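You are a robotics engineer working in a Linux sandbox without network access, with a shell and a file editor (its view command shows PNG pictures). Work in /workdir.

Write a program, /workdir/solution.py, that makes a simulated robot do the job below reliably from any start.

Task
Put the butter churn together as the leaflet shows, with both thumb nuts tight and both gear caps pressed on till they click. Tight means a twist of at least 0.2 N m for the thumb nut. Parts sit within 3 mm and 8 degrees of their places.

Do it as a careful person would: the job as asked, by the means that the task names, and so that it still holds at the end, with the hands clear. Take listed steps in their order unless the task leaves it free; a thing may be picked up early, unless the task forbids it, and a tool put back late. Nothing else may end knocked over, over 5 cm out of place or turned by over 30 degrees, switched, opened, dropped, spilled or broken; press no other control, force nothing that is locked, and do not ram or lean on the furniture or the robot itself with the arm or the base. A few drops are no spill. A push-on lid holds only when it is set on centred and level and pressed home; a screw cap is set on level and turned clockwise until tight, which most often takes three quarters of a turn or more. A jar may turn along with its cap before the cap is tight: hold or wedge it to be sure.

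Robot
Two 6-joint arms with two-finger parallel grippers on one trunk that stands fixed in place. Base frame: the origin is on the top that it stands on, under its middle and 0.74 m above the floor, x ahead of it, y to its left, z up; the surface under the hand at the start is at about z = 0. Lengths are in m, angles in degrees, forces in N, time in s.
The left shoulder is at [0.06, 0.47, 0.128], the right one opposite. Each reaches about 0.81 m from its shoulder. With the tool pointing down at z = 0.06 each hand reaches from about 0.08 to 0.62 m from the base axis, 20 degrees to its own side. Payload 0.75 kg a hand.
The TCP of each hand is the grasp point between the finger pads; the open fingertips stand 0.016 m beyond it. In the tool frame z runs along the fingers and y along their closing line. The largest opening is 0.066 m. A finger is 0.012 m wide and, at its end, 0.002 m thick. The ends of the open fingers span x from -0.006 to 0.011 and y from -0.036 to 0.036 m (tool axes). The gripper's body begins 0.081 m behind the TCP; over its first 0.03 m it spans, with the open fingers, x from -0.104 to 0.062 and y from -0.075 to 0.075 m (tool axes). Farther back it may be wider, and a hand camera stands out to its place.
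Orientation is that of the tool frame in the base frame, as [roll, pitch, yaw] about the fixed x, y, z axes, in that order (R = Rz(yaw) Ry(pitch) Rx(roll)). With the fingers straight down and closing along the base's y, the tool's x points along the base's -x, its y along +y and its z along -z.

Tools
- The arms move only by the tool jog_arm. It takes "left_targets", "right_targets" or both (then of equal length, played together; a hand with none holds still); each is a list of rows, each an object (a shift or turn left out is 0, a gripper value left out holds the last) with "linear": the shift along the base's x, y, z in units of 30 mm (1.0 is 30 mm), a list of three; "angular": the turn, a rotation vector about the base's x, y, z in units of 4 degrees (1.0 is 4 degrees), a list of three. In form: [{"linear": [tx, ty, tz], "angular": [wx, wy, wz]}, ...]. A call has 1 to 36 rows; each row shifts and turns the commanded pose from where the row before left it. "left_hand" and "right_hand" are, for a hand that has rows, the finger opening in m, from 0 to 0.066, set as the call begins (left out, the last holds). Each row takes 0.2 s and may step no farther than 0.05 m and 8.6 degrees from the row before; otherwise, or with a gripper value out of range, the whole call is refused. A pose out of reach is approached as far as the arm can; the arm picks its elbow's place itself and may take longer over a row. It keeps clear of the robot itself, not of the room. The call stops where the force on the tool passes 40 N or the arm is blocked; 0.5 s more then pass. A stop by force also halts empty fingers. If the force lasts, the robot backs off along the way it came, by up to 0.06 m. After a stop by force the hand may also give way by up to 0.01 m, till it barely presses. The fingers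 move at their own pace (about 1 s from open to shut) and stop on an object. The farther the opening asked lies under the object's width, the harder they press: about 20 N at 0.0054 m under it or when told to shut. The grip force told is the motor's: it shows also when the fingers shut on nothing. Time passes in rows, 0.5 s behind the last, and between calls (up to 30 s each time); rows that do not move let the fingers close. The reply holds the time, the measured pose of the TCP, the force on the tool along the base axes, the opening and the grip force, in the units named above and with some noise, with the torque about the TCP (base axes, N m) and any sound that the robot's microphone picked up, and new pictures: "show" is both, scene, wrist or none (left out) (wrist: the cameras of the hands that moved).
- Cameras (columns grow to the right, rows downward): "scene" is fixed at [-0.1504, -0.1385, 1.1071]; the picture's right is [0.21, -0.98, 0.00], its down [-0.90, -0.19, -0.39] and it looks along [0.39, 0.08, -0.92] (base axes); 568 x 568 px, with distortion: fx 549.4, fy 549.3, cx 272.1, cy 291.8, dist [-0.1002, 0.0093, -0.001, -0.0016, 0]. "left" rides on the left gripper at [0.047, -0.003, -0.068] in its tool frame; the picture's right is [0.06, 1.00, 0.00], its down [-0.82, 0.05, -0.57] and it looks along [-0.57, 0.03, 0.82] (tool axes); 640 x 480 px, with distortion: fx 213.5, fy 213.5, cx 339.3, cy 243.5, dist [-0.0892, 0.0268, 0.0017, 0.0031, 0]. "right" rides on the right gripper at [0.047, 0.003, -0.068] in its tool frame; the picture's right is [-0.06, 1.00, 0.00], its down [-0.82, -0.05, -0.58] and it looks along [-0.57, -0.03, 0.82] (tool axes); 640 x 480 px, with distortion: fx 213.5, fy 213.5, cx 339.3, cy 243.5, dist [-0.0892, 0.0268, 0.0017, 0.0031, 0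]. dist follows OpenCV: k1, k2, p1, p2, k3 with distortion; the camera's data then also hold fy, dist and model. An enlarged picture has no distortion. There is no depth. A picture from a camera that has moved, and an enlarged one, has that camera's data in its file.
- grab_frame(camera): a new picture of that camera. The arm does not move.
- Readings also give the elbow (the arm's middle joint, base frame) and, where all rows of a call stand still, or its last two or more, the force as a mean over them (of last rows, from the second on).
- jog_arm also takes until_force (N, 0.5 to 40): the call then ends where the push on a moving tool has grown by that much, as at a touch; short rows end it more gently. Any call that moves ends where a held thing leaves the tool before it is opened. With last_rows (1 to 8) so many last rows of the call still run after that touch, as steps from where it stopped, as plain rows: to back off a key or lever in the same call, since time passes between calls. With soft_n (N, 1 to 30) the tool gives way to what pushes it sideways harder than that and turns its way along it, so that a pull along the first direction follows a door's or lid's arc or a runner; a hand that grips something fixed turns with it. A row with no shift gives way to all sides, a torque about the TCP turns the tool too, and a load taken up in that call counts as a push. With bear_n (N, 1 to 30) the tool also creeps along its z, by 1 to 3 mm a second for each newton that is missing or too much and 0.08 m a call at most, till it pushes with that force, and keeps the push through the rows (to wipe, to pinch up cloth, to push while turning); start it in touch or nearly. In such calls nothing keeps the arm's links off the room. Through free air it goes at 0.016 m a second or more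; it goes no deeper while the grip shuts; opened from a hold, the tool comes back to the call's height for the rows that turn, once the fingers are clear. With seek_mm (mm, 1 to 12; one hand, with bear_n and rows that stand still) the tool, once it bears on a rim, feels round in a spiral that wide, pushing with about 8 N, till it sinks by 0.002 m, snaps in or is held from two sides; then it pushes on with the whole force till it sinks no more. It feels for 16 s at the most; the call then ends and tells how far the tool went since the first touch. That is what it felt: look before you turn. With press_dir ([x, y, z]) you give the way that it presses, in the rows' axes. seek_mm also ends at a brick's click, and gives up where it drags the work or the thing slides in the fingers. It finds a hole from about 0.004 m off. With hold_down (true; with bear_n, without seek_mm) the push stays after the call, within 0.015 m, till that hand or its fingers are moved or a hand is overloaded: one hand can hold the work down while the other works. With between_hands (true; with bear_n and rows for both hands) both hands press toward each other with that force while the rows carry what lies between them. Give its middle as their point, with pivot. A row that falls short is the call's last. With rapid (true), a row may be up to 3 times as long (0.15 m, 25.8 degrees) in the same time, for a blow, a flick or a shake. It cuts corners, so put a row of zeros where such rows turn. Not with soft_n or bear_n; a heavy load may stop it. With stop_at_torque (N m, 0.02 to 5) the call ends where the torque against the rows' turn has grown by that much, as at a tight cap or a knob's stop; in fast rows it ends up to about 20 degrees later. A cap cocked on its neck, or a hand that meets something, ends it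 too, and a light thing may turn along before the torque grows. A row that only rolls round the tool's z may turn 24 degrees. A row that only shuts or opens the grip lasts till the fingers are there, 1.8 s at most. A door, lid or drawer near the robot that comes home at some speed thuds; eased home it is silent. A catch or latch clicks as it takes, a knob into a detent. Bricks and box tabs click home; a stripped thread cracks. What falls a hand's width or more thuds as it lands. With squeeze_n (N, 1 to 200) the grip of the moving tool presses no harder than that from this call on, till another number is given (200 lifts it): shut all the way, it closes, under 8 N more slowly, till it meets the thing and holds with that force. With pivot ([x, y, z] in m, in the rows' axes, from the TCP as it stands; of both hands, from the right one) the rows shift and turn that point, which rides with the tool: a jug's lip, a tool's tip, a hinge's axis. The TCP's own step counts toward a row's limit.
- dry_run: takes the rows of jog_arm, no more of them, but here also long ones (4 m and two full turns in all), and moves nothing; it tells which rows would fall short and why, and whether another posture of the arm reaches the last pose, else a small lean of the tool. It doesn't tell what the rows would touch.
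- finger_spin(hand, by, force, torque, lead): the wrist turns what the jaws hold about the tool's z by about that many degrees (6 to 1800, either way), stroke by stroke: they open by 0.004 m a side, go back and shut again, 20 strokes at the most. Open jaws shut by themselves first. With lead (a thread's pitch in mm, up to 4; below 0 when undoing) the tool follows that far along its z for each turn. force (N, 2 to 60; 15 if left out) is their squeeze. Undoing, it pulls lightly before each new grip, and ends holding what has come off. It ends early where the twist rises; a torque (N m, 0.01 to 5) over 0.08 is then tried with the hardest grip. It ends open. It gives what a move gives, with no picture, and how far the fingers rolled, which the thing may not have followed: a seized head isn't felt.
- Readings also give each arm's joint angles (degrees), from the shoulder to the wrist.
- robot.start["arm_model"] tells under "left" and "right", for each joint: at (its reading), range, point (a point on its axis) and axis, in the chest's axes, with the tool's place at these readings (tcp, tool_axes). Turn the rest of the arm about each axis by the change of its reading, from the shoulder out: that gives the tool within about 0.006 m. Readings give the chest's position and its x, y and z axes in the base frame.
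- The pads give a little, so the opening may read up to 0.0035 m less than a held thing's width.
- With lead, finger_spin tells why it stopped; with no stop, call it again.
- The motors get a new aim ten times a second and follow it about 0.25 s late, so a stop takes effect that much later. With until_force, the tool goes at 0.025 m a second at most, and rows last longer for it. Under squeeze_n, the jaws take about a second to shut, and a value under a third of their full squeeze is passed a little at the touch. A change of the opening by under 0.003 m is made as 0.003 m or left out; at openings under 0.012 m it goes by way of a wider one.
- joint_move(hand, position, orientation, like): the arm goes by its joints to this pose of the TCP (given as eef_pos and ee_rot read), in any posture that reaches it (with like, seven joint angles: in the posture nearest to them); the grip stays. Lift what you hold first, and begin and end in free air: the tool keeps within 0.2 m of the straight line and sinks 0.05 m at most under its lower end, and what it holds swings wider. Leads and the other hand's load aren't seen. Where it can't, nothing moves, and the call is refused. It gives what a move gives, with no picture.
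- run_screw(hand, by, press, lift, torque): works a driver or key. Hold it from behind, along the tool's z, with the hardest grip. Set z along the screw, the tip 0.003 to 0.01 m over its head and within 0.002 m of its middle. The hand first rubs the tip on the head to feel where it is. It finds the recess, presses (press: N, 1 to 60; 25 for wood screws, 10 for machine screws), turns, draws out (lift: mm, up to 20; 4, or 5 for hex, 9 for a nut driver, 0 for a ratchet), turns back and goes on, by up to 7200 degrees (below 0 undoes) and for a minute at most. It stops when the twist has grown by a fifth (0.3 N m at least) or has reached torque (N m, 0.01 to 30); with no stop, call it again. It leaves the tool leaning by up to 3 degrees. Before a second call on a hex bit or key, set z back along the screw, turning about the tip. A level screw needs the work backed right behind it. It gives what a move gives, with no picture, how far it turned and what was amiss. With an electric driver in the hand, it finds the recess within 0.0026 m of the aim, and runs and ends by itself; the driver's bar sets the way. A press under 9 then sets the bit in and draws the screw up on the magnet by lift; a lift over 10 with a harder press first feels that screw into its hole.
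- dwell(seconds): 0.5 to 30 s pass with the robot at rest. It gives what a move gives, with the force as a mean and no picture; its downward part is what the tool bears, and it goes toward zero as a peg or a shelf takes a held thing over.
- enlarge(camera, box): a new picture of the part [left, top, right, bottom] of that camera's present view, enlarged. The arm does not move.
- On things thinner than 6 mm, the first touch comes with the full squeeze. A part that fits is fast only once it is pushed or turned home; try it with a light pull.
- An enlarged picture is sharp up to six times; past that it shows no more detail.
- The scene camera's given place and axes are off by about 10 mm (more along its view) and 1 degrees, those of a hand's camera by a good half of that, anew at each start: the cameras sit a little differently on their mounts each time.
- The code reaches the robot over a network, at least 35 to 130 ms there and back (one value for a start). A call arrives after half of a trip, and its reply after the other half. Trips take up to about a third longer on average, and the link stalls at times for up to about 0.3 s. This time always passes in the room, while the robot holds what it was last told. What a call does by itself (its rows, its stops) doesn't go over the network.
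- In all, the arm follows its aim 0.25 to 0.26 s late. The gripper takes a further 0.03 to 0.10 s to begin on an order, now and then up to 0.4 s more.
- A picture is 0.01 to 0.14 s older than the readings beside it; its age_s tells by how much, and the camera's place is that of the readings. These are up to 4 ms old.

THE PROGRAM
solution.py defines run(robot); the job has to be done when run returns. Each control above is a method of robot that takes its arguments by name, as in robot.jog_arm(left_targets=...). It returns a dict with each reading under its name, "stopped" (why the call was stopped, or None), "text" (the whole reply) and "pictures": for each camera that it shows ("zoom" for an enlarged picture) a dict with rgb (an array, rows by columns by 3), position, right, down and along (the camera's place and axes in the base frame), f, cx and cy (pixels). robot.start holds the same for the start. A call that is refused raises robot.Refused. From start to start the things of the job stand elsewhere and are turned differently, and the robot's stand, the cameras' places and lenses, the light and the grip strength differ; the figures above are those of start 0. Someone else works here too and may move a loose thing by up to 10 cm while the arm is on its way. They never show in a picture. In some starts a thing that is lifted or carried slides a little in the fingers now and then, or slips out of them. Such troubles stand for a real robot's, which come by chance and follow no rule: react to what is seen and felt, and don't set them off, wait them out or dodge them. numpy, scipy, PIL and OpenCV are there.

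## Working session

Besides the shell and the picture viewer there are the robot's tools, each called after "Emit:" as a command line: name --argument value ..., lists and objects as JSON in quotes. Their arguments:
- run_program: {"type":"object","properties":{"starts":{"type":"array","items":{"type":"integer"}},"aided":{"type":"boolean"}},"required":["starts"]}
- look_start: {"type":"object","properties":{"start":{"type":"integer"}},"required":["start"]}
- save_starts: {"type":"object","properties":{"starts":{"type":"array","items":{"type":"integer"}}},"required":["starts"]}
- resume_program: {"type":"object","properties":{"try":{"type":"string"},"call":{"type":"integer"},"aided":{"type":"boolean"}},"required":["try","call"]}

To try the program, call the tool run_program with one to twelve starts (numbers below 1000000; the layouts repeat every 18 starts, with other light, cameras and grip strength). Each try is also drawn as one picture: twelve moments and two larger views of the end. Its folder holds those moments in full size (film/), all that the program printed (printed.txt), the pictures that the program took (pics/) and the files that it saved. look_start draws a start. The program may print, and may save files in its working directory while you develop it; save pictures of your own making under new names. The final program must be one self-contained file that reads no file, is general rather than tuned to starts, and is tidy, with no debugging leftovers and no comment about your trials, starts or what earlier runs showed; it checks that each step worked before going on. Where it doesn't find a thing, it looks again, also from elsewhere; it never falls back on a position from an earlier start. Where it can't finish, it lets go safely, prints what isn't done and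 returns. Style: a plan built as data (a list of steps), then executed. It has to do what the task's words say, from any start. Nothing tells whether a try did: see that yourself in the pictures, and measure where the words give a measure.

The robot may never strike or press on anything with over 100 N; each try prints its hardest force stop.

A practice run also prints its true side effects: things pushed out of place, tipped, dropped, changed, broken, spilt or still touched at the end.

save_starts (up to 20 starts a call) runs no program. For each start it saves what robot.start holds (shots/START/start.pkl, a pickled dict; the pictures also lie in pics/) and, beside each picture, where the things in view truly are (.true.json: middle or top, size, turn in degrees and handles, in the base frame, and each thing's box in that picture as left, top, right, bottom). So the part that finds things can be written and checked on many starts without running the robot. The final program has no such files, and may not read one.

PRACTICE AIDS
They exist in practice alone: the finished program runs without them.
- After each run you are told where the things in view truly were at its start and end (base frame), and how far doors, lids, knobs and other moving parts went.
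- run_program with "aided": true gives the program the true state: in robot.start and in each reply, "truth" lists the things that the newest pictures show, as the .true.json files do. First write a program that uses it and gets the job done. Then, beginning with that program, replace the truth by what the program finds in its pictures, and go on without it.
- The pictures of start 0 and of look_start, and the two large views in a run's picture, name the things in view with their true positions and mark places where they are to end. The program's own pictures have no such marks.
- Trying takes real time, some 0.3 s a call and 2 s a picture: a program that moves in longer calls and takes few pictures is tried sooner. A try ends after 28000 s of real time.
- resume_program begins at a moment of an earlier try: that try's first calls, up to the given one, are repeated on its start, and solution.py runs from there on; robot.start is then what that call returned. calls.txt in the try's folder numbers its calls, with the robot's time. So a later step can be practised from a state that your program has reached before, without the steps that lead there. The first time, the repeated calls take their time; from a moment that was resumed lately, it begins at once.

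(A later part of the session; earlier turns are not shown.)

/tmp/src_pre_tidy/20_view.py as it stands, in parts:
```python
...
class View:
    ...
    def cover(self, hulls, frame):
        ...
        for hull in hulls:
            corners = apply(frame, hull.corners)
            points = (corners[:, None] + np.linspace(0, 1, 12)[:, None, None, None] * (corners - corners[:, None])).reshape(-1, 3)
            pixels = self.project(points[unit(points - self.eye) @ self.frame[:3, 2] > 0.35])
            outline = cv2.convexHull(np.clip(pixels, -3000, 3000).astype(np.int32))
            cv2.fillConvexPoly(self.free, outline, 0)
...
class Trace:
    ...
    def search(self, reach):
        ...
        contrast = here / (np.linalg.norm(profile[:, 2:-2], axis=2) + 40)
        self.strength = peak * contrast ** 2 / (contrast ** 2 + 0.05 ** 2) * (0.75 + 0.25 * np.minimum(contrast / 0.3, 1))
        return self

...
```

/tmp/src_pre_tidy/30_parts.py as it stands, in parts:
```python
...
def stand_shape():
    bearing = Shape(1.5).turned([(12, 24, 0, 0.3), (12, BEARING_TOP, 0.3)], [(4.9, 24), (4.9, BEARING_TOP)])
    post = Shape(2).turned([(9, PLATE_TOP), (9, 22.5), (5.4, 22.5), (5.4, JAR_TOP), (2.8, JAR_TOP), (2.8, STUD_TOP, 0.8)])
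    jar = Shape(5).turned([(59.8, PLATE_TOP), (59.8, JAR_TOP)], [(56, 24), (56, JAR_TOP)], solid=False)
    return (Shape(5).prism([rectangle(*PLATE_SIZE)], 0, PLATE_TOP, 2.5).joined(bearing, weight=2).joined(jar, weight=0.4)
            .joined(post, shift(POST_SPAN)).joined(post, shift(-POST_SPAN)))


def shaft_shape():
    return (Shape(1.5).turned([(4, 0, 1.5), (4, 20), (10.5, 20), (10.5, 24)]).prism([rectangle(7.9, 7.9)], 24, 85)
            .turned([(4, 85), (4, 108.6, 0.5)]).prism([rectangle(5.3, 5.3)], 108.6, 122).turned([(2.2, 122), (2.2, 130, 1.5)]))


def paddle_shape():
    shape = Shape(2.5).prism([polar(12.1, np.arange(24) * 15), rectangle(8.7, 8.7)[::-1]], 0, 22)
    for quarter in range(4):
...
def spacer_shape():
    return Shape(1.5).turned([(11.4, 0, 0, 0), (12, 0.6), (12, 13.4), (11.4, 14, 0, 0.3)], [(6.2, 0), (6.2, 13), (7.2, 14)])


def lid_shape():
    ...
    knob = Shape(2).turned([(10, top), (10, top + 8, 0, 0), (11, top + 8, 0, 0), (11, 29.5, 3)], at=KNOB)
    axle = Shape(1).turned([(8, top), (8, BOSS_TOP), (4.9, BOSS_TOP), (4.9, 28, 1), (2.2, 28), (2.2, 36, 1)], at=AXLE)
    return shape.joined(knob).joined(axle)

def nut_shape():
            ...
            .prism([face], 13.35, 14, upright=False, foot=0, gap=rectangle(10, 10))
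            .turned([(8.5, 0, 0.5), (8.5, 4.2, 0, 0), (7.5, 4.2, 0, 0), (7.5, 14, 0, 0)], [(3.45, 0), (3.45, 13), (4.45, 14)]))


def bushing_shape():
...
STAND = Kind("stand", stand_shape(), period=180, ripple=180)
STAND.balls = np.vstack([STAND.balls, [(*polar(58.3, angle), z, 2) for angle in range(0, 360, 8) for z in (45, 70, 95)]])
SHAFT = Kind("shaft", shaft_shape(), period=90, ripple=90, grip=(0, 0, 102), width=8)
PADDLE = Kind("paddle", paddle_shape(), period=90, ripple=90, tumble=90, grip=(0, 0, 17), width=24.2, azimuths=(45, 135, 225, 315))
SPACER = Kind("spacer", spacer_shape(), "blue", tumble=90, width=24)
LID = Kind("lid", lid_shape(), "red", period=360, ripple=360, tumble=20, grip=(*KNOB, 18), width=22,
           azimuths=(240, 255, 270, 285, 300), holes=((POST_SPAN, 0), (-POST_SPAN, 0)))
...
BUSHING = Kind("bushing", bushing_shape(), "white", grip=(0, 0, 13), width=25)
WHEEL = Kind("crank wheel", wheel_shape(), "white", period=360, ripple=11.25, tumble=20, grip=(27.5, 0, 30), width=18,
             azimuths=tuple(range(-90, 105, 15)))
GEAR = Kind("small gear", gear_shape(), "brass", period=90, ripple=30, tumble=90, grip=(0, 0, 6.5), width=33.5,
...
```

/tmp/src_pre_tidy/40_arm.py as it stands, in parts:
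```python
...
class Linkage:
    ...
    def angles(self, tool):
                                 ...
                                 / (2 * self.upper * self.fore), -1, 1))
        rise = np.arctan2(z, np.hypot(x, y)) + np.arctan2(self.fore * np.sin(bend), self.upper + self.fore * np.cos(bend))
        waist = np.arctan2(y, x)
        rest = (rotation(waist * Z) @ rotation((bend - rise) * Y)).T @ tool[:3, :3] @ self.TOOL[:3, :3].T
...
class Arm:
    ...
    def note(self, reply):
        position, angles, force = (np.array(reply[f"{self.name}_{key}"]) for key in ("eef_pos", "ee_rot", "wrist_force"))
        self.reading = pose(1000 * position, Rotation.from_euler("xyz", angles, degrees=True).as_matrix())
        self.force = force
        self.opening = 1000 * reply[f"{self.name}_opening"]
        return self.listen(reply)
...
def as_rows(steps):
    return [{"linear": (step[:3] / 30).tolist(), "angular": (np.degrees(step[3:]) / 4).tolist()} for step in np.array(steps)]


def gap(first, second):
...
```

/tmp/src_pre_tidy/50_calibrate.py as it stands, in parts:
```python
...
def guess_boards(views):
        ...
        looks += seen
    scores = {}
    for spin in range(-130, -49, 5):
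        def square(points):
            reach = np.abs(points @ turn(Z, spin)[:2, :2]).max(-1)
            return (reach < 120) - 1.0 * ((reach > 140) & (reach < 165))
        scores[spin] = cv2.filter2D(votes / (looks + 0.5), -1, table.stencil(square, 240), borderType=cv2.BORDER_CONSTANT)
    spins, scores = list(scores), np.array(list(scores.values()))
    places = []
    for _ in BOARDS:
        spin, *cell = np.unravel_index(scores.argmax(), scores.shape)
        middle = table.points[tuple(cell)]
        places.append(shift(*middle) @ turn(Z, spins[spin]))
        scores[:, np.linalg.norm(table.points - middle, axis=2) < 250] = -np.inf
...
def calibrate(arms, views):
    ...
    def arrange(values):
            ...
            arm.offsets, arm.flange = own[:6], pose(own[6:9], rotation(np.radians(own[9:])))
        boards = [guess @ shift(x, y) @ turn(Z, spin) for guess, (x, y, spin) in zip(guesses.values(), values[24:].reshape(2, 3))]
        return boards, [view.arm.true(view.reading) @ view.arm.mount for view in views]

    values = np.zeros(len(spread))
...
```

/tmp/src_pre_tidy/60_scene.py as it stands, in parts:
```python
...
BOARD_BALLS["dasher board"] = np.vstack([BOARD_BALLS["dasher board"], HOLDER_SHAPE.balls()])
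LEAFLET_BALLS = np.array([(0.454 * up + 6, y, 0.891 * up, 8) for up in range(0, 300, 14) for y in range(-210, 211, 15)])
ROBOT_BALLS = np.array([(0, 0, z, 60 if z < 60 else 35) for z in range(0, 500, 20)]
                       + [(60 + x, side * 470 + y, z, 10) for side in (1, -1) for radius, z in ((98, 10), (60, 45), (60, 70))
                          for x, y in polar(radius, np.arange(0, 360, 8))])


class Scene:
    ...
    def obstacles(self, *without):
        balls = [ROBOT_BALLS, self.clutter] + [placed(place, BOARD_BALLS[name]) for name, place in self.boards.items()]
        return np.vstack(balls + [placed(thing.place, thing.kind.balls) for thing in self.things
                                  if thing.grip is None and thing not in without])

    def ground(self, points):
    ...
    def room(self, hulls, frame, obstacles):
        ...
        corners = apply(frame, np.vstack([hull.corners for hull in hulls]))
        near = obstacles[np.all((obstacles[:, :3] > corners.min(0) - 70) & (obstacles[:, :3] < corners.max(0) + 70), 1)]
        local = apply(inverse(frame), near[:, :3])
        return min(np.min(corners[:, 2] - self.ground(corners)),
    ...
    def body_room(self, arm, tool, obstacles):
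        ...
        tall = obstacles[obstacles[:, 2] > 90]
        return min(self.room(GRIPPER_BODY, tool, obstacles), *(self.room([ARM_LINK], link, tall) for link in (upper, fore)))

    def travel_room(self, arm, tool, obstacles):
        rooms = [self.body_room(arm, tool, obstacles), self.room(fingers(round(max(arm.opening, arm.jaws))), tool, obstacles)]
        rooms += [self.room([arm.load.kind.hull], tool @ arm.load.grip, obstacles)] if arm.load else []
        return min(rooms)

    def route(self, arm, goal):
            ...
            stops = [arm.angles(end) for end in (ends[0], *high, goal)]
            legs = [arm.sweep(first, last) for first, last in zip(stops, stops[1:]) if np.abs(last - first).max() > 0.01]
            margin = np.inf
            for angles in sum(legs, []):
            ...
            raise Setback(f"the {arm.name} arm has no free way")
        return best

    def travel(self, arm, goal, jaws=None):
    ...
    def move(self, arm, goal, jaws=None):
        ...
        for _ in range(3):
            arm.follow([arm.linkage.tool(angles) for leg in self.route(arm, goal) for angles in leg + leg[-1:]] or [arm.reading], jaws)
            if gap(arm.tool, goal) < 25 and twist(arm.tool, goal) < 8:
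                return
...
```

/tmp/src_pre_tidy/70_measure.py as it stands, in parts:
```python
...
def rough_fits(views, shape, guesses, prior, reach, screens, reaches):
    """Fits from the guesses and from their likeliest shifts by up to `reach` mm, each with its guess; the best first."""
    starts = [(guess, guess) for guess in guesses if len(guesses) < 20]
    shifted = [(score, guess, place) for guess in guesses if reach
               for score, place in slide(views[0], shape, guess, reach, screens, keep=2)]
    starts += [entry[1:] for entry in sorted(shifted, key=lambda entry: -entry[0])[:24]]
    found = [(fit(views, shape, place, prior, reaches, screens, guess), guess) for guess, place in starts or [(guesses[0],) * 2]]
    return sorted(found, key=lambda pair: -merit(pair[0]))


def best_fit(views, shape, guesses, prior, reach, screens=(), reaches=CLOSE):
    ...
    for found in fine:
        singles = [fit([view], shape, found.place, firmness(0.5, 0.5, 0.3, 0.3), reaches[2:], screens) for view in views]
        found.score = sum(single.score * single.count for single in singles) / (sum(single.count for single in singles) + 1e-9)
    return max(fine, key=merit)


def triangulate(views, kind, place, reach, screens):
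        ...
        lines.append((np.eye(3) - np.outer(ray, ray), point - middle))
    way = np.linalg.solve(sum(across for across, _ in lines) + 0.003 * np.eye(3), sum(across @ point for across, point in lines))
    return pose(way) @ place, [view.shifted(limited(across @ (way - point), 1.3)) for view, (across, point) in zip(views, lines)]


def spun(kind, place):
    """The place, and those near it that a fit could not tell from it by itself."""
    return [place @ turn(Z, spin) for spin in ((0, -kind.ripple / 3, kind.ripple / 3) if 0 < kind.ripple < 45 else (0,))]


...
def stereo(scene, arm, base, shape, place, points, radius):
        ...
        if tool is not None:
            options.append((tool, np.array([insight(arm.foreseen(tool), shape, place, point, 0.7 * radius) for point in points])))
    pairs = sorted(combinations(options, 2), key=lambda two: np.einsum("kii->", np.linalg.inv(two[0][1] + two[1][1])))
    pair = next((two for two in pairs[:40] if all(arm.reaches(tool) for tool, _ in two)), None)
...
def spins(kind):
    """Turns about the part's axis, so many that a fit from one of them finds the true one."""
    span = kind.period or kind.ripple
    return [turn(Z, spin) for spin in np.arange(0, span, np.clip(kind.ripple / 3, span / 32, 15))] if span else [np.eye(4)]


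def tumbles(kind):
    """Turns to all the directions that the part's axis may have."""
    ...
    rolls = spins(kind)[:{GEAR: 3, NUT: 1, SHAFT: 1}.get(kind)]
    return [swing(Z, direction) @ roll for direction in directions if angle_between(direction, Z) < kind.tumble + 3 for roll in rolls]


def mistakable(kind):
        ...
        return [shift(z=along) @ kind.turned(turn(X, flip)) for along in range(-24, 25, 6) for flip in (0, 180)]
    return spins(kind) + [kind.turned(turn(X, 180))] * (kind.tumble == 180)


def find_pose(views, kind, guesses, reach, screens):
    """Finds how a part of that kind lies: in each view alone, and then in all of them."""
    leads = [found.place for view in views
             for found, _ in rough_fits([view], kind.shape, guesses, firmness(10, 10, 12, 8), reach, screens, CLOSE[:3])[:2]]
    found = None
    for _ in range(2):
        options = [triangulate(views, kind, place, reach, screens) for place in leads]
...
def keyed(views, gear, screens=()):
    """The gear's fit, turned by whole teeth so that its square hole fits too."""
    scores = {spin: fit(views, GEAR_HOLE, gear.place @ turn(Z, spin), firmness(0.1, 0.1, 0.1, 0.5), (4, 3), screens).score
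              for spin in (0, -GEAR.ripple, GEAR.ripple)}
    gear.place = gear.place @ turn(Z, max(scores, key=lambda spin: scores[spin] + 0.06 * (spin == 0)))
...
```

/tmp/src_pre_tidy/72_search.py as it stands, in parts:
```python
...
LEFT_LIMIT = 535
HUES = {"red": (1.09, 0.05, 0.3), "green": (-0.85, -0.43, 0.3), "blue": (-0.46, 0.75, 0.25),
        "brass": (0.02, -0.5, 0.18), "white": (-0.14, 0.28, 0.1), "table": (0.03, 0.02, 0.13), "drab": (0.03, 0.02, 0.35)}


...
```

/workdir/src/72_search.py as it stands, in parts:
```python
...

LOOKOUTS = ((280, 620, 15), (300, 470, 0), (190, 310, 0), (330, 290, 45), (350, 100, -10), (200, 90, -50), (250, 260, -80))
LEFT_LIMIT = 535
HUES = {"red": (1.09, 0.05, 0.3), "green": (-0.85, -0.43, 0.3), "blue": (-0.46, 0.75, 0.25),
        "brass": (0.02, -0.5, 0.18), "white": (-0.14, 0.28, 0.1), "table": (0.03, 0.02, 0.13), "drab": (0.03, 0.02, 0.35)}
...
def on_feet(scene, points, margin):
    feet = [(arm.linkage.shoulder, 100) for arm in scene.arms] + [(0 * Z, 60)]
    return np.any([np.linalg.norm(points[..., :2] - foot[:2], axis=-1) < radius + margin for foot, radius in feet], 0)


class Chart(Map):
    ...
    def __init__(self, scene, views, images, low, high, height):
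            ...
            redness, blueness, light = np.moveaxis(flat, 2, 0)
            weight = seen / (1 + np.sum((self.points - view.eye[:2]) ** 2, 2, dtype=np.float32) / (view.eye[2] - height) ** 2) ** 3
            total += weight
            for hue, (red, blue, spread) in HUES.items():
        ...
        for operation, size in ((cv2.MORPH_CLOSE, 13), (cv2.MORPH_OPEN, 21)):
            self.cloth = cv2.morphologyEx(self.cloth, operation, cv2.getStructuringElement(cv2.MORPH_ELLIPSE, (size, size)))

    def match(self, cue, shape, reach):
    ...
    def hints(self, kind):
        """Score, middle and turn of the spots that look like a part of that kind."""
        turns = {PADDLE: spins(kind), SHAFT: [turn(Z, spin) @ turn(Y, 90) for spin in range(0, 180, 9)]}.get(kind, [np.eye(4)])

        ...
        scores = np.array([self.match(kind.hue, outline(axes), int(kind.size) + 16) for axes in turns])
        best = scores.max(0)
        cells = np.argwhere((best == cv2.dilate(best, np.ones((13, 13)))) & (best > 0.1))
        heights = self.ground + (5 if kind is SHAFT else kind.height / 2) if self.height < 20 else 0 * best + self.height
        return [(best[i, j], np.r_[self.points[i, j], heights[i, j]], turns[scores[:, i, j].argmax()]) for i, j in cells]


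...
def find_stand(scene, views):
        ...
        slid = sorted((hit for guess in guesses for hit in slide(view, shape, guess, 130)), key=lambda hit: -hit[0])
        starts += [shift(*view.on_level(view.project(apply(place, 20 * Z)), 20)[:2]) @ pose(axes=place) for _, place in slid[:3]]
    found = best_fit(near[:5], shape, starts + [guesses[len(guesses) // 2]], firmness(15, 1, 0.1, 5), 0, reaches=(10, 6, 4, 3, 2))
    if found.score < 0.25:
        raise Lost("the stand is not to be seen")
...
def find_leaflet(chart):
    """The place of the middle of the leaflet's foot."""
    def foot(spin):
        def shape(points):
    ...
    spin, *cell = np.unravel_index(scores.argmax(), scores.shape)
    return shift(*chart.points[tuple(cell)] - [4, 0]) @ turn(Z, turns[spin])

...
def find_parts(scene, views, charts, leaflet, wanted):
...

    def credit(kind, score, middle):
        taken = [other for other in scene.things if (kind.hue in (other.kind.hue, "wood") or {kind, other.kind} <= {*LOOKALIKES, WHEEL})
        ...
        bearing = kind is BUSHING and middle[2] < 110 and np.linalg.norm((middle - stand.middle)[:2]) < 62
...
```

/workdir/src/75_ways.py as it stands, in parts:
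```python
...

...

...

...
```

```bash
cd /workdir && cat > /tmp/tidy1.py <<'EOF'
exec(open('/workdir/tools/ed.py').read())
f='src/20_view.py'
sub(f,'''            corners = apply(frame, hull.corners)
            points = (corners[:, None] + np.linspace(0, 1, 12)[:, None, None, None] * (corners - corners[:, None])).reshape(-1, 3)
''','''            corners = apply(frame, hull.corners)
            shares = np.linspace(0, 1, 12)[:, None, None, None]
            points = (corners[:, None] + shares * (corners - corners[:, None])).reshape(-1, 3)
''')
sub(f,'''        self.strength = peak * contrast ** 2 / (contrast ** 2 + 0.05 ** 2) * (0.75 + 0.25 * np.minimum(contrast / 0.3, 1))
''','''        clarity = contrast ** 2 / (contrast ** 2 + 0.05 ** 2)
        self.strength = peak * clarity * (0.75 + 0.25 * np.minimum(contrast / 0.3, 1))
''')
f='src/30_parts.py'
sub(f,'''    post = Shape(2).turned([(9, PLATE_TOP), (9, 22.5), (5.4, 22.5), (5.4, JAR_TOP), (2.8, JAR_TOP), (2.8, STUD_TOP, 0.8)])
''','''    stud = [(2.8, JAR_TOP), (2.8, STUD_TOP, 0.8)]
    post = Shape(2).turned([(9, PLATE_TOP), (9, 22.5), (5.4, 22.5), (5.4, JAR_TOP), *stud])
''')
sub(f,'''    return (Shape(5).prism([rectangle(*PLATE_SIZE)], 0, PLATE_TOP, 2.5).joined(bearing, weight=2).joined(jar, weight=0.4)
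            .joined(post, shift(POST_SPAN)).joined(post, shift(-POST_SPAN)))
''','''    plate = Shape(5).prism([rectangle(*PLATE_SIZE)], 0, PLATE_TOP, 2.5)
    return (plate.joined(bearing, weight=2).joined(jar, weight=0.4)
            .joined(post, shift(POST_SPAN)).joined(post, shift(-POST_SPAN)))
''')
sub(f,'''    return (Shape(1.5).turned([(4, 0, 1.5), (4, 20), (10.5, 20), (10.5, 24)]).prism([rectangle(7.9, 7.9)], 24, 85)
            .turned([(4, 85), (4, 108.6, 0.5)]).prism([rectangle(5.3, 5.3)], 108.6, 122).turned([(2.2, 122), (2.2, 130, 1.5)]))
''','''    return (Shape(1.5).turned([(4, 0, 1.5), (4, 20), (10.5, 20), (10.5, 24)])
            .prism([rectangle(7.9, 7.9)], 24, 85)
            .turned([(4, 85), (4, 108.6, 0.5)])
            .prism([rectangle(5.3, 5.3)], 108.6, 122)
            .turned([(2.2, 122), (2.2, 130, 1.5)]))
''')
sub(f,'''    return Shape(1.5).turned([(11.4, 0, 0, 0), (12, 0.6), (12, 13.4), (11.4, 14, 0, 0.3)], [(6.2, 0), (6.2, 13), (7.2, 14)])
''','''    return Shape(1.5).turned([(11.4, 0, 0, 0), (12, 0.6), (12, 13.4), (11.4, 14, 0, 0.3)],
                             [(6.2, 0), (6.2, 13), (7.2, 14)])
''')
sub(f,'''    axle = Shape(1).turned([(8, top), (8, BOSS_TOP), (4.9, BOSS_TOP), (4.9, 28, 1), (2.2, 28), (2.2, 36, 1)], at=AXLE)
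''','''    axle = Shape(1).turned([(8, top), (8, BOSS_TOP), (4.9, BOSS_TOP), (4.9, 28, 1), (2.2, 28), (2.2, 36, 1)], at=AXLE)
''')
sub(f,'''            .turned([(8.5, 0, 0.5), (8.5, 4.2, 0, 0), (7.5, 4.2, 0, 0), (7.5, 14, 0, 0)], [(3.45, 0), (3.45, 13), (4.45, 14)]))
''','''            .turned([(8.5, 0, 0.5), (8.5, 4.2, 0, 0), (7.5, 4.2, 0, 0), (7.5, 14, 0, 0)],
                    [(3.45, 0), (3.45, 13), (4.45, 14)]))
''')
sub(f,'''STAND.balls = np.vstack([STAND.balls, [(*polar(58.3, angle), z, 2) for angle in range(0, 360, 8) for z in (45, 70, 95)]])
''','''JAR_BALLS = [(*polar(58.3, angle), z, 2) for angle in range(0, 360, 8) for z in (45, 70, 95)]
STAND.balls = np.vstack([STAND.balls, JAR_BALLS])
''')
sub(f,'''PADDLE = Kind("paddle", paddle_shape(), period=90, ripple=90, tumble=90, grip=(0, 0, 17), width=24.2, azimuths=(45, 135, 225, 315))
''','''PADDLE = Kind("paddle", paddle_shape(), period=90, ripple=90, tumble=90, grip=(0, 0, 17), width=24.2,
              azimuths=(45, 135, 225, 315))
''')
sub(f,'''WHEEL = Kind("crank wheel", wheel_shape(), "white", period=360, ripple=11.25, tumble=20, grip=(27.5, 0, 30), width=18,
             azimuths''','''WHEEL = Kind("crank wheel", wheel_shape(), "white", period=360, ripple=11.25, tumble=20, grip=(27.5, 0, 30), width=18,
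             azimuths''')
f='src/40_arm.py'
sub(f,'''        rise = np.arctan2(z, np.hypot(x, y)) + np.arctan2(self.fore * np.sin(bend), self.upper + self.fore * np.cos(bend))
''','''        rise = (np.arctan2(z, np.hypot(x, y))
                + np.arctan2(self.fore * np.sin(bend), self.upper + self.fore * np.cos(bend)))
''')
sub(f,'''        position, angles, force = (np.array(reply[f"{self.name}_{key}"]) for key in ("eef_pos", "ee_rot", "wrist_force"))
        self.reading = pose(1000 * position, Rotation.from_euler("xyz", angles, degrees=True).as_matrix())
        self.force = force
''','''        axes = Rotation.from_euler("xyz", reply[f"{self.name}_ee_rot"], degrees=True).as_matrix()
        self.reading = pose(1000 * np.array(reply[f"{self.name}_eef_pos"]), axes)
        self.force = np.array(reply[f"{self.name}_wrist_force"])
''')
sub(f,'''    return [{"linear": (step[:3] / 30).tolist(), "angular": (np.degrees(step[3:]) / 4).tolist()} for step in np.array(steps)]
''','''    return [{"linear": (step[:3] / 30).tolist(), "angular": (np.degrees(step[3:]) / 4).tolist()}
            for step in np.array(steps)]
''')
f='src/50_calibrate.py'
sub(f,'''        def square(points):
            reach = np.abs(points @ turn(Z, spin)[:2, :2]).max(-1)
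            return (reach < 120) - 1.0 * ((reach > 140) & (reach < 165))
        scores[spin] = cv2.filter2D(votes / (looks + 0.5), -1, table.stencil(square, 240), borderType=cv2.BORDER_CONSTANT)
    spins, scores = list(scores), np.array(list(scores.values()))
''','''    scores = np.array([cv2.filter2D(votes / (looks + 0.5), -1, table.stencil(partial(square, spin), 240),
                                    borderType=cv2.BORDER_CONSTANT) for spin in turns])
''')
sub(f,'''    scores = {}
    for spin in range(-130, -49, 5):
''','''
    def square(spin, points):
        reach = np.abs(points @ turn(Z, spin)[:2, :2]).max(-1)
        return (reach < 120) - 1.0 * ((reach > 140) & (reach < 165))

    turns = range(-130, -49, 5)
''')
sub(f,'turn(Z, spins[spin])','turn(Z, turns[spin])')
sub(f,'''        boards = [guess @ shift(x, y) @ turn(Z, spin) for guess, (x, y, spin) in zip(guesses.values(), values[24:].reshape(2, 3))]
''','''        boards = [guess @ shift(x, y) @ turn(Z, spin)
                  for guess, (x, y, spin) in zip(guesses.values(), values[24:].reshape(2, 3))]
''')
f='src/60_scene.py'
sub(f,'''LEAFLET_BALLS = np.array([(0.454 * up + 6, y, 0.891 * up, 8) for up in range(0, 300, 14) for y in range(-210, 211, 15)])
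ROBOT_BALLS = np.array([(0, 0, z, 60 if z < 60 else 35) for z in range(0, 500, 20)]
                       + [(60 + x, side * 470 + y, z, 10) for side in (1, -1) for radius, z in ((98, 10), (60, 45), (60, 70))
                          for x, y in polar(radius, np.arange(0, 360, 8))])
''','''LEAFLET_BALLS = np.array([(0.454 * up + 6, y, 0.891 * up, 8) for up in range(0, 300, 14) for y in range(-210, 211, 15)])
MAST_BALLS = [(0, 0, z, 60 if z < 60 else 35) for z in range(0, 500, 20)]
FOOT_BALLS = [(60 + x, side * 470 + y, z, 10) for side in (1, -1) for radius, z in ((98, 10), (60, 45), (60, 70))
              for x, y in polar(radius, np.arange(0, 360, 8))]
''')
sub(f,'''        balls = [ROBOT_BALLS, self.clutter] + [placed(place, BOARD_BALLS[name]) for name, place in self.boards.items()]
        return np.vstack(balls + [placed(thing.place, thing.kind.balls) for thing in self.things
                                  if thing.grip is None and thing not in without])
''','''        boards = [placed(place, BOARD_BALLS[name]) for name, place in self.boards.items()]
        parts = [placed(thing.place, thing.kind.balls) for thing in self.things
                 if thing.grip is None and thing not in without]
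        return np.vstack([MAST_BALLS, FOOT_BALLS, self.clutter, *boards, *parts])
''')
sub(f,'''        near = obstacles[np.all((obstacles[:, :3] > corners.min(0) - 70) & (obstacles[:, :3] < corners.max(0) + 70), 1)]
''','''        near = obstacles[np.all((obstacles[:, :3] > corners.min(0) - 70) & (obstacles[:, :3] < corners.max(0) + 70), 1)]
''')
sub(f,'''        return min(self.room(GRIPPER_BODY, tool, obstacles), *(self.room([ARM_LINK], link, tall) for link in (upper, fore)))
''','''        links = [self.room([ARM_LINK], link, tall) for link in (upper, fore)]
        return min(self.room(GRIPPER_BODY, tool, obstacles), *links)
''')
sub(f,'''        rooms = [self.body_room(arm, tool, obstacles), self.room(fingers(round(max(arm.opening, arm.jaws))), tool, obstacles)]
        rooms += [self.room([arm.load.kind.hull], tool @ arm.load.grip, obstacles)] if arm.load else []
''','''        opening = round(max(arm.opening, arm.jaws))
        rooms = [self.body_room(arm, tool, obstacles), self.room(fingers(opening), tool, obstacles)]
        if arm.load:
            rooms.append(self.room([arm.load.kind.hull], tool @ arm.load.grip, obstacles))
''')
sub(f,'''            legs = [arm.sweep(first, last) for first, last in zip(stops, stops[1:]) if np.abs(last - first).max() > 0.01]
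''','''            legs = [arm.sweep(a, b) for a, b in zip(stops, stops[1:]) if np.abs(b - a).max() > 0.01]
''')
sub(f,'''            arm.follow([arm.linkage.tool(angles) for leg in self.route(arm, goal) for angles in leg + leg[-1:]] or [arm.reading], jaws)
''','''            readings = [arm.linkage.tool(angles) for leg in self.route(arm, goal) for angles in leg + leg[-1:]]
            arm.follow(readings or [arm.reading], jaws)
''')
f='src/70_measure.py'
sub(f,'''    """Fits from the guesses and from their likeliest shifts by up to `reach` mm, each with its guess; the best first."""
    starts = [(guess, guess) for guess in guesses if len(guesses) < 20]
''','''    """Fits from the guesses and from their likeliest shifts by up to `reach` mm, each with its
    guess; the best comes first."""
    starts = [(guess, guess) for guess in guesses] if len(guesses) < 20 else []
''')
sub(f,'''    found = [(fit(views, shape, place, prior, reaches, screens, guess), guess) for guess, place in starts or [(guesses[0],) * 2]]
''','''    found = [(fit(views, shape, place, prior, reaches, screens, guess), guess)
             for guess, place in starts or [(guesses[0], guesses[0])]]
''')
sub(f,'''        singles = [fit([view], shape, found.place, firmness(0.5, 0.5, 0.3, 0.3), reaches[2:], screens) for view in views]
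        found.score = sum(single.score * single.count for single in singles) / (sum(single.count for single in singles) + 1e-9)
''','''        singles = [fit([view], shape, found.place, firmness(0.5, 0.5, 0.3, 0.3), reaches[2:], screens)
                   for view in views]
        found.score = sum(one.score * one.count for one in singles) / (sum(one.count for one in singles) + 1e-9)
''')
sub(f,'''    way = np.linalg.solve(sum(across for across, _ in lines) + 0.003 * np.eye(3), sum(across @ point for across, point in lines))
    return pose(way) @ place, [view.shifted(limited(across @ (way - point), 1.3)) for view, (across, point) in zip(views, lines)]
''','''    way = np.linalg.solve(sum(across for across, _ in lines) + 0.003 * np.eye(3),
                          sum(across @ point for across, point in lines))
    misses = [limited(across @ (way - point), 1.3) for across, point in lines]
    return pose(way) @ place, [view.shifted(miss) for view, miss in zip(views, misses)]
''')
sub(f,'''    return [place @ turn(Z, spin) for spin in ((0, -kind.ripple / 3, kind.ripple / 3) if 0 < kind.ripple < 45 else (0,))]
''','''    shares = (0, -1, 1) if 0 < kind.ripple < 45 else (0,)
    return [place @ turn(Z, share * kind.ripple / 3) for share in shares]
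''')
sub(f,'''            options.append((tool, np.array([insight(arm.foreseen(tool), shape, place, point, 0.7 * radius) for point in points])))
''','''            view = arm.foreseen(tool)
            options.append((tool, np.array([insight(view, shape, place, point, 0.7 * radius) for point in points])))
''')
sub(f,'''    span = kind.period or kind.ripple
    return [turn(Z, spin) for spin in np.arange(0, span, np.clip(kind.ripple / 3, span / 32, 15))] if span else [np.eye(4)]
''','''    span = kind.period or kind.ripple
    if not span:
        return [np.eye(4)]
    return [turn(Z, spin) for spin in np.arange(0, span, np.clip(kind.ripple / 3, span / 32, 15))]
''')
sub(f,'''    return [swing(Z, direction) @ roll for direction in directions if angle_between(direction, Z) < kind.tumble + 3 for roll in rolls]
''','''    return [swing(Z, direction) @ roll for direction in directions if angle_between(direction, Z) < kind.tumble + 3
            for roll in rolls]
''')
sub(f,'''    return spins(kind) + [kind.turned(turn(X, 180))] * (kind.tumble == 180)
''','''    return spins(kind) + ([kind.turned(turn(X, 180))] if kind.tumble == 180 else [])
''')
sub(f,'''    leads = [found.place for view in views
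             for found, _ in rough_fits([view], kind.shape, guesses, firmness(10, 10, 12, 8), reach, screens, CLOSE[:3])[:2]]
''','''    vague = firmness(10, 10, 12, 8)
    leads = [found.place for view in views
             for found, _ in rough_fits([view], kind.shape, guesses, vague, reach, screens, CLOSE[:3])[:2]]
''')
sub(f,'''    scores = {spin: fit(views, GEAR_HOLE, gear.place @ turn(Z, spin), firmness(0.1, 0.1, 0.1, 0.5), (4, 3), screens).score
''','''    firm = firmness(0.1, 0.1, 0.1, 0.5)
    scores = {spin: fit(views, GEAR_HOLE, gear.place @ turn(Z, spin), firm, (4, 3), screens).score
''')
f='src/72_search.py'
sub(f,'''LOOKOUTS = ((280, 620, 15), (300, 470, 0), (190, 310, 0), (330, 290, 45), (350, 100, -10), (200, 90, -50), (250, 260, -80))
''','''LOOKOUTS = ((280, 620, 15), (300, 470, 0), (190, 310, 0), (330, 290, 45), (350, 100, -10), (200, 90, -50),
            (250, 260, -80))
''')
sub(f,'''    return np.any([np.linalg.norm(points[..., :2] - foot[:2], axis=-1) < radius + margin for foot, radius in feet], 0)
''','''    return np.any([np.linalg.norm(points[..., :2] - foot[:2], axis=-1) < radius + margin for foot, radius in feet], 0)
''')
sub(f,'''            weight = seen / (1 + np.sum((self.points - view.eye[:2]) ** 2, 2, dtype=np.float32) / (view.eye[2] - height) ** 2) ** 3
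''','''            aslant = np.sum((self.points - view.eye[:2]) ** 2, 2, dtype=np.float32) / (view.eye[2] - height) ** 2
            weight = seen / (1 + aslant) ** 3
''')
sub(f,'''            self.cloth = cv2.morphologyEx(self.cloth, operation, cv2.getStructuringElement(cv2.MORPH_ELLIPSE, (size, size)))
''','''            disc = cv2.getStructuringElement(cv2.MORPH_ELLIPSE, (size, size))
            self.cloth = cv2.morphologyEx(self.cloth, operation, disc)
''')
span(f,'''        turns = {PADDLE: spins(kind), SHAFT''','''        best = scores.max(0)''','''        lying = [turn(Z, spin) @ turn(Y, 90) for spin in range(0, 180, 9)]
        turns = {PADDLE: spins(kind), SHAFT: lying}.get(kind, [np.eye(4)])

        def outline(axes, points):
            below = np.c_[points.reshape(-1, 2), np.full(points[..., 0].size, -100)]
            inside = kind.shape.hides(apply(inverse(axes), below) + kind.middle, 1e6 * axes[2, :3])
            inside = inside.reshape(points.shape[:2])
            away = cv2.distanceTransform(np.uint8(~inside), cv2.DIST_L2, 3) * self.pitch
            return inside - 1.0 * ((away > 5) & (away < 16))

        scores = np.array([self.match(kind.hue, partial(outline, axes), int(kind.size) + 16) for axes in turns])
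''')
sub(f,'''        heights = self.ground + (5 if kind is SHAFT else kind.height / 2) if self.height < 20 else 0 * best + self.height
        return [(best[i, j], np.r_[self.points[i, j], heights[i, j]], turns[scores[:, i, j].argmax()]) for i, j in cells]
''','''        on_ground = self.ground + (5 if kind is SHAFT else kind.height / 2)
        heights = on_ground if self.height < 20 else np.full_like(best, self.height)
        return [(best[i, j], np.r_[self.points[i, j], heights[i, j]], turns[scores[:, i, j].argmax()])
                for i, j in cells]
''')
sub(f,'''        starts += [shift(*view.on_level(view.project(apply(place, 20 * Z)), 20)[:2]) @ pose(axes=place) for _, place in slid[:3]]
    found = best_fit(near[:5], shape, starts + [guesses[len(guesses) // 2]], firmness(15, 1, 0.1, 5), 0, reaches=(10, 6, 4, 3, 2))
''','''        for _, place in slid[:3]:
            x, y, _ = view.on_level(view.project(apply(place, 20 * Z)), 20)
            starts.append(shift(x, y) @ pose(axes=place))
    starts.append(guesses[len(guesses) // 2])
    found = best_fit(near[:5], shape, starts, firmness(15, 1, 0.1, 5), 0, reaches=(10, 6, 4, 3, 2))
''')
span(f,'''    def foot(spin):''','''    spin, *cell''','''    def foot(spin, points):
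        ahead, aside = np.moveaxis(points @ turn(Z, spin)[:2, :2], -1, 0)
        behind, before = (ahead > 4) & (ahead < 40), (ahead < -4) & (ahead > -40)
        within, beside = np.abs(aside) < 205, np.abs(np.abs(aside) - 270) < 50
        return (behind & within) - 1.0 * (before & within | behind & beside)

    turns = range(-15, 16, 3)
    scores = np.array([chart.match("foreign", partial(foot, spin), 330) for spin in turns])
    scores *= chart.points[..., 0] > 400
''')
sub(f,'''    def credit(kind, score, middle):
        taken = [other for other in scene.things if (kind.hue in (other.kind.hue, "wood") or {kind, other.kind} <= {*LOOKALIKES, WHEEL})
                 and np.linalg.norm(other.middle - middle) < (8 if other.fitted and middle[2] > 20 else other.kind.radius + 8)]
''','''    def explains(other, kind, middle):
        similar = kind.hue in (other.kind.hue, "wood") or {kind, other.kind} <= {*LOOKALIKES, WHEEL}
        reach = 8 if other.fitted and middle[2] > 20 else other.kind.radius + 8
        return similar and np.linalg.norm(other.middle - middle) < reach

    def credit(kind, score, middle):
        taken = any(explains(other, kind, middle) for other in scene.things)
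''')
sub(f,'''            hints.append((1, apply(scene.boards["dasher board"], (*HOLDER, HOLDER_FLOOR)) + kind.middle, np.eye(4)))
''','''            hints.append((1, apply(scene.boards["dasher board"], (*HOLDER, HOLDER_FLOOR)) + kind.middle, np.eye(4)))
''')
sub(f,'''        charts += [Chart(scene, views, images, middle - 130, middle + 130, height) for height in (32, 60, 85, 110, 135, 155)]
''','''        for height in (32, 60, 85, 110, 135, 155):
            charts.append(Chart(scene, views, images, middle - 130, middle + 130, height))
''')
f='src/75_ways.py'
sub(f,'''        return min(((cost + self.strain(arm, end @ back, rise, self.kind.width + 8), end) for cost, end, rise in ends
                    if slant(end @ back) < STEEPEST or self.kind is SHAFT), key=lambda pair: pair[0], default=(np.inf, None))
''','''        options = [(cost + self.strain(arm, end @ back, rise, self.kind.width + 8), end) for cost, end, rise in ends
                   if slant(end @ back) < STEEPEST or self.kind is SHAFT]
        return min(options, key=lambda option: option[0], default=(np.inf, None))
''')
sub(f,'''        dodges = (0, 0), (3, 0), (-2, 0), (0, 2.5), (3, 2.5)
        for lean, azimuth, (along, up) in product(LEANS, kind.azimuths, dodges[:None if start is self.thing.place and self.thing.tilt > 8 else 1]):
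''','''        tilted = start is self.thing.place and self.thing.tilt > 8
        offsets = [(0, 0), (3, 0), (-2, 0), (0, 2.5), (3, 2.5)] if tilted else [(0, 0)]
        for lean, azimuth, (along, up) in product(LEANS, kind.azimuths, offsets):
''')
span(f,'''        for (cost, tool), arm in product(sorted(''','''        return best
''','''        holds = sorted(self.holds(start), key=lambda hold: hold[0] + (slant(hold[1]) / 20) ** 2)
        for (cost, tool), arm in product(holds, scene.arms):
            if start is self.thing.place:
                cost += 2 * (self.thing.seen_by not in (arm, None)) + scene.doubt(kind, arm, tool)
            if cost + (slant(tool) / 20) ** 2 + 3 > best.cost:
                continue
            strain, jaws = min((self.strain(arm, tool, 40, kind.width + play) + 30 / play, kind.width + play)
                               for play in (16, 9))
            clears = (scene.room(fingers(round(jaws)), shift(z=up) @ tool, own) > 0.8 for up in (0, 6, 14))
            if cost + strain + 2 < best.cost and all(clears):
                grip = inverse(tool) @ start
                last, end = self.best_end(arm, grip, ends_for(grip))
                total = cost + strain + last
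                if total < best.cost and all(map(arm.reaches, (tool, shift(z=40) @ tool, end @ inverse(grip)))):
                    best = Way(total, arm, grip, jaws, end)
''')
span(f,'''        tall = np.clip(self.obstacles''','''        rating = (effort''','''        girth = self.obstacles[:, 3] + np.clip(self.obstacles[:, 2] - 30, 0, 100) * 0.4
        free = np.array([np.min(np.linalg.norm(self.obstacles[:, :2] - point[:2], axis=1) - girth) for point in points])

        def effort(place, extra):
            """How far an arm has to reach out to serve both each of the points and that place."""
            shoulders = np.array([arm.linkage.shoulder[:2] for arm in scene.arms])
            to_points = np.linalg.norm(points[:, None, :2] - shoulders, axis=2)
            to_place = np.linalg.norm(place[:2] - shoulders, axis=1) + extra
            return np.maximum(to_points, np.maximum(to_place, 520)).min(1)

''')
sub(f,'''(effort((self.thing.middle, 0), (points, 0)) + 2 * effort((points, 0), (seat[:3, 3], 30))
                  - np''','''(effort(self.thing.middle, 0) + 2 * effort(seat[:3, 3], 30)
                  - np''')
sub(f,'''        return [lying] if self.kind is SHAFT else [standing] + [lying] * int(self.thing.tilt > 35)
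''','''        if self.kind is SHAFT:
            return [lying]
        return [standing, lying] if self.thing.tilt > 35 else [standing]
''')
sub(f,'''                    askew = twist(settled, rest) if self.kind.period == 360 else angle_between(settled[:3, 2], rest[:3, 2])
                    if askew < 40 or self.kind is SHAFT or not lying:
                        yield (tip / 10) ** 2 + (askew / 30) ** 2, laid(self.kind, spot, settled @ turn(closing, tip)), 30
''','''                    askew = twist(settled, rest) if kind.period == 360 else angle_between(settled[:3, 2], rest[:3, 2])
                    if askew < 40 or kind is SHAFT or not lying:
                        yield (tip / 10) ** 2 + (askew / 30) ** 2, laid(kind, spot, settled @ turn(closing, tip)), 30
''')
sub(f,'''        closing, lying = inverse(grip)[:3, 1], rest[2, 2] < 0.5
        tips = (0, 14, -14) if lying and self.kind is not SHAFT''','''        kind, closing, lying = self.kind, inverse(grip)[:3, 1], rest[2, 2] < 0.5
        tips = (0, 14, -14) if lying and kind is not SHAFT''')
sub(f,'''        for spot in islice(self.spots(place), 4 * (best.cost > 18)):
''','''        for spot in islice(self.spots(place), 4 if best.cost > 18 else 0):
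''')
f='src/80_hands.py'
sub(f,'''    stood = angle_between(home[:3, 2], Z) < 8 and home[2, 3] < PLATE_TOP + 5
    if not (stood and planner.best_end(arm, thing.grip, [(0, home, 30)])[0] < np.inf and set_down(scene, arm, home, 9)):
        options = (planner.best_end(arm, thing.grip, planner.ends_anyhow(spot, place, thing.grip)) for spot in planner.spots(place))
        set_down(scene, arm, next((end for cost, end in options if cost < np.inf and arm.reaches(end @ inverse(thing.grip))), home))
''','''    stood = angle_between(home[:3, 2], Z) < 8 and home[2, 3] < PLATE_TOP + 5
    if stood and planner.best_end(arm, thing.grip, [(0, home, 30)])[0] < np.inf and set_down(scene, arm, home, 9):
        return
    for spot in planner.spots(place):
        cost, end = planner.best_end(arm, thing.grip, planner.ends_anyhow(spot, place, thing.grip))
        if cost < np.inf and arm.reaches(end @ inverse(thing.grip)):
            break
    else:
        end = home
    set_down(scene, arm, end)
''')
f='src/85_steps.py'
sub(f,'''    measure_churn(scene, [arm.picture(apply(stand.place, 100 * Z), 110)] + views, 2, 10, [(kind.shape, home())] * (not thing.fitted))
''','''    overview = arm.picture(apply(stand.place, 100 * Z), 110)
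    measure_churn(scene, [overview, *views], 2, 10, [] if thing.fitted else [(kind.shape, home())])
''')
sub(f,'''    descent = come_above(scene, seat, [upright(NUT_PINCH, azimuth) for azimuth in range(-180, 180, 30)], NUT.width + 12)
''','''    tools = [upright(NUT_PINCH, azimuth) for azimuth in range(-180, 180, 30)]
    descent = come_above(scene, seat, tools, NUT.width + 12)
''')
sub(f,'''    tools = [upright(CAP.height * Z, azimuth, lean) @ pose(-FINGERTIP) for azimuth in range(-180, 180, 15) for lean in (0, 10, 20)]
''','''    tools = [upright(CAP.height * Z, azimuth, lean) @ pose(-FINGERTIP)
             for azimuth in range(-180, 180, 15) for lean in (0, 10, 20)]
''')
sub(f,'''                descent.ease()
                return square_up(scene, arm) if kind in (PADDLE, GEAR) else None
''','''                descent.ease()
                if kind in (PADDLE, GEAR):
                    square_up(scene, arm)
                return
''')
f='src/90_job.py'
sub(f,'''LEFT_POST, RIGHT_POST = (Seat(NUT, STAND, (x, 0, LID_LEVEL + LID_THICKNESS - 0.8), 18.5, proud=9) for x in (-POST_SPAN, POST_SPAN))
''','''NUT_LEVEL = LID_LEVEL + LID_THICKNESS - 0.8
LEFT_POST = Seat(NUT, STAND, (-POST_SPAN, 0, NUT_LEVEL), 18.5, proud=9)
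RIGHT_POST = Seat(NUT, STAND, (POST_SPAN, 0, NUT_LEVEL), 18.5, proud=9)
''')
EOF
python3 /tmp/tidy1.py && grep -n '.\{121,\}' src/*.py; grep -rn ROBOT_BALLS src tools dev | head; python3 tools/build.py; python3 -m pyflakes solution.py 2>&1 | head; python3 tools/mock.py 3 > /tmp/mock_after.txt 2>&1; diff <(sed -E 's/[0-9.]+ ?s\b//g' /tmp/mock_before.txt) <(sed -E 's/[0-9.]+ ?s\b//g' /tmp/mock_after.txt) | head -20; tail -5 /tmp/mock_after.txt
```

```text
src/70_measure.py:123:        options = [(fit(seen, kind.shape, place, firmness(4, 4, 8, 8), CLOSE, screens), seen) for place, seen in options]
src/72_search.py:9:        "brass": (0.02, -0.5, 0.18), "white": (-0.14, 0.28, 0.1), "table": (0.03, 0.02, 0.13), "drab": (0.03, 0.02, 0.35)}
built 2393 lines
python3.13: No module named pyflakes
[1001 1189s]   sink -7.0 True in 4: off [ 0.  -0.  -6.8] F [ 0.7 -0.5  1.2] rot [ 0. -0.  0.] open 26.0 behind 0.0
setback (press the shaft's cap home): the fingertips did not meet the gear cap
not done: press the shaft's cap home
not done: set the other gear cap onto the axle
not done: press the axle's cap home
```

```bash
cd /workdir && cat > /tmp/tidy2.py <<'EOF'
exec(open('/workdir/tools/ed.py').read())
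f='src/70_measure.py'
sub(f,'''        options = [(fit(seen, kind.shape, place, firmness(4, 4, 8, 8), CLOSE, screens), seen) for place, seen in options]
        found, seen = max(options + [(found, seen)] if found else options, key=lambda option: merit(option[0]))
''','''        options = [(fit(seen, kind.shape, place, rough, CLOSE, screens), seen) for place, seen in options]
        found, seen = max(options + best, key=lambda option: merit(option[0]))
        best = [(found, seen)]
''')
sub(f,'''    found = None
    for _ in range(2):''','''    best = []
    for _ in range(2):''')
sub(f,"    vague = firmness(10, 10, 12, 8)\n","    vague, rough = firmness(10, 10, 12, 8), firmness(4, 4, 8, 8)\n")
f='src/72_search.py'
sub(f,'''HUES = {"red": (1.09, 0.05, 0.3), "green": (-0.85, -0.43, 0.3), "blue": (-0.46, 0.75, 0.25),
        "brass": (0.02, -0.5, 0.18), "white": (-0.14, 0.28, 0.1), "table": (0.03, 0.02, 0.13), "drab": (0.03, 0.02, 0.35)}
''','''HUES = {  # redness and blueness as compared with the table's, and their spread
    "red": (1.09, 0.05, 0.3), "green": (-0.85, -0.43, 0.3), "blue": (-0.46, 0.75, 0.25), "brass": (0.02, -0.5, 0.18),
    "white": (-0.14, 0.28, 0.1), "table": (0.03, 0.02, 0.13), "drab": (0.03, 0.02, 0.35),
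}
''')
EOF
python3 /tmp/tidy2.py; grep -n '.\{121,\}' src/*.py; cat tools/pairs.py; cat tools/loose.py; cat tools/par.sh; ls tools; ls runs | tail -12; ls runs/029_start6 | head -40
```

```text
exec(open('/workdir/tools/plans.py').read().split("if __name__")[0])
import re
def loadview(f):
    d=pickle.load(open(f,'rb')); p=d['pic']; rgb=cv2.imdecode(p['png'],1)
    v=View(dict(rgb=rgb,f=p['f'],fy=p['fy'],cx=p['cx'],cy=p['cy'],dist=p['dist'],right=X,down=Y,along=Z),d['frame']); v.tool=d['tool']
    v.screens=[(g,v.tool) for g in fingers(round(d['opening']))] if d['tool'] is not None else []
    v.places=d['places']; v.file=f; return v
def groups(pattern):
    out={}
    for f in sorted(glob.glob(pattern)):
        run=f.split('/')[-3]; n,call,tag=os.path.basename(f)[:-4].split('_',2); out.setdefault((run,int(call),tag),[]).append(f)
    return out
def kind_of(tag): return KINDS[tag.split('-',1)[1].replace('-',' ')]
def logline(run,call,word):
    return next((l for l in open(f'/workdir/runs/{run}/log.txt') if l.startswith(f'[{call} ') and word in l),'')
def truth_from(line):
    m=re.search(r'TRUE \[([^\]]*)\] foot (\S+) yaw (\S+) tilt (\S+)',line)
    return m and (np.array(m[1].split(),float),float(m[2]),float(m[3]),float(m[4]))
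class U(pickle.Unpickler):
    def persistent_load(s,k): return R() if k=='R' else KINDS[k[1:]] if k[0]=='K' else SEATS[int(k[1:])] if k[0]=='S' else globals()[k[1:]]
def loadsurvey(run,n): return U(open(f"/workdir/runs/{run}/survey{n}.pkl","rb")).load()
# offline: recognise() on all saved close looks.  loose.py PATTERN part nparts
exec(open('/workdir/tools/pairs.py').read())
G=groups(f'/workdir/runs/{sys.argv[1]}/dbg/*_loose-*.pkl'); part,n=(int(sys.argv[2]),int(sys.argv[3])) if len(sys.argv)>3 else (0,1)
os.makedirs('/tmp/lo',exist_ok=True)
_fp=find_pose; LAST=[]
def find_pose(views,kind,*a):
    r=_fp(views,kind,*a); LAST.append((kind,r)); return r
for (run,call,tag),fs in sorted(G.items())[part::n]:
    if len(sys.argv)>4 and not any(w in f'{run}_{call}_{tag}' for w in sys.argv[4:]): continue
    kind=kind_of(tag); V=[loadview(f) for f in fs]; line=logline(run,call,'loose'); T=truth_from(line)
    ways=[l for l in open(f'/workdir/runs/{run}/log.txt') if 'WAY' in l and int(l[1:].split()[0])<call]; mid=np.array(re.search(r'WAY[^\[]*\[([^\]]*)\]',ways[-1])[1].split(),float)
    sv=[f for f in sorted(glob.glob(f'/workdir/runs/{run}/survey*.pkl'))][0]; scene=U(open(sv,'rb')).load()[0]
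    scene.things=[]; d=np.array(re.search(r'd= \[([^\]]*)\]',line)[1].split(),float)/DEG
    g=V[0].places[0]@inverse(pose(d[:3],rotation(d[3:]))); g=pose(mid-apply(g,kind.middle))@g
    LAST.clear(); t=time.process_time()
    try: P=recognise(scene,V,Thing(kind,g)); ok='ok  '
    except Lost: ok='LOST'
    r=max((r for k,r in LAST if k is kind),key=merit); P=r.place; m=apply(P,kind.middle)
    print(run[4:],call,kind.name[-6:],ok,f's={r.score:.2f} (was {re.search("s=(....)",line)[1]}) n={r.count:.0f} err',(m-T[0]).round().astype(int),f'tilt {angle_between(P[:3,2],Z):.0f}/{T[3]:.0f}',f'dyaw {wrapped(heading(P)-T[2],kind.period):.0f}' if kind.period else '',{k:round(v,2) for k,v in getattr(r,'hole',{}).items()} or '',' '.join(f'{k.name[-3:]}:{x.score:.2f}' for k,x in LAST),f'{time.process_time()-t:.0f}s',flush=True)
    for i,v in enumerate(V): cv2.imwrite(f'/tmp/lo/{run}_{call}_{i}.jpg',label(draw(v,[(kind.shape,P)]),f'{run} {call}'))
#!/bin/bash
# par.sh script pattern [filters]: two halves at once
s=$1; p=$2; shift 2
(python3 $s "$p" 0 2 "$@" > /tmp/o0 2>&1 & python3 $s "$p" 1 2 "$@" > /tmp/o1 2>&1; wait); sort -V /tmp/o0 /tmp/o1 | sed 's/np.float64//g; s/  */ /g; s/\[ /[/g'
b1.py
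build.py
bundle.py
churn.py
det.py
dropped.py
ed.py
fake.py
lg.sh
lib.py
liddim.py
loose.py
mock.py
models0.py
mont.py
pairs.py
par.sh
plans.py
plot.py
raw.py
replay.py
standdim.py
surv.py
tilted.py
027_start4
028_start4
029_start0
029_start10
029_start11
029_start12
029_start13
029_start17
029_start5
029_start6
029_start8
029_start9
calls.txt
chart1.png
chart2.png
chart3.png
chart4.png
dbg
film
film.png
log.txt
pics
printed.txt
solution.py
state_0.pkl
state_1.pkl
state_10.pkl
state_11.pkl
state_12.pkl
state_13.pkl
state_14.pkl
state_15.pkl
state_2.pkl
state_3.pkl
state_4.pkl
state_5.pkl
state_6.pkl
state_7.pkl
state_8.pkl
state_9.pkl
survey1.pkl
survey2.pkl
survey3.pkl
survey4.pkl
```

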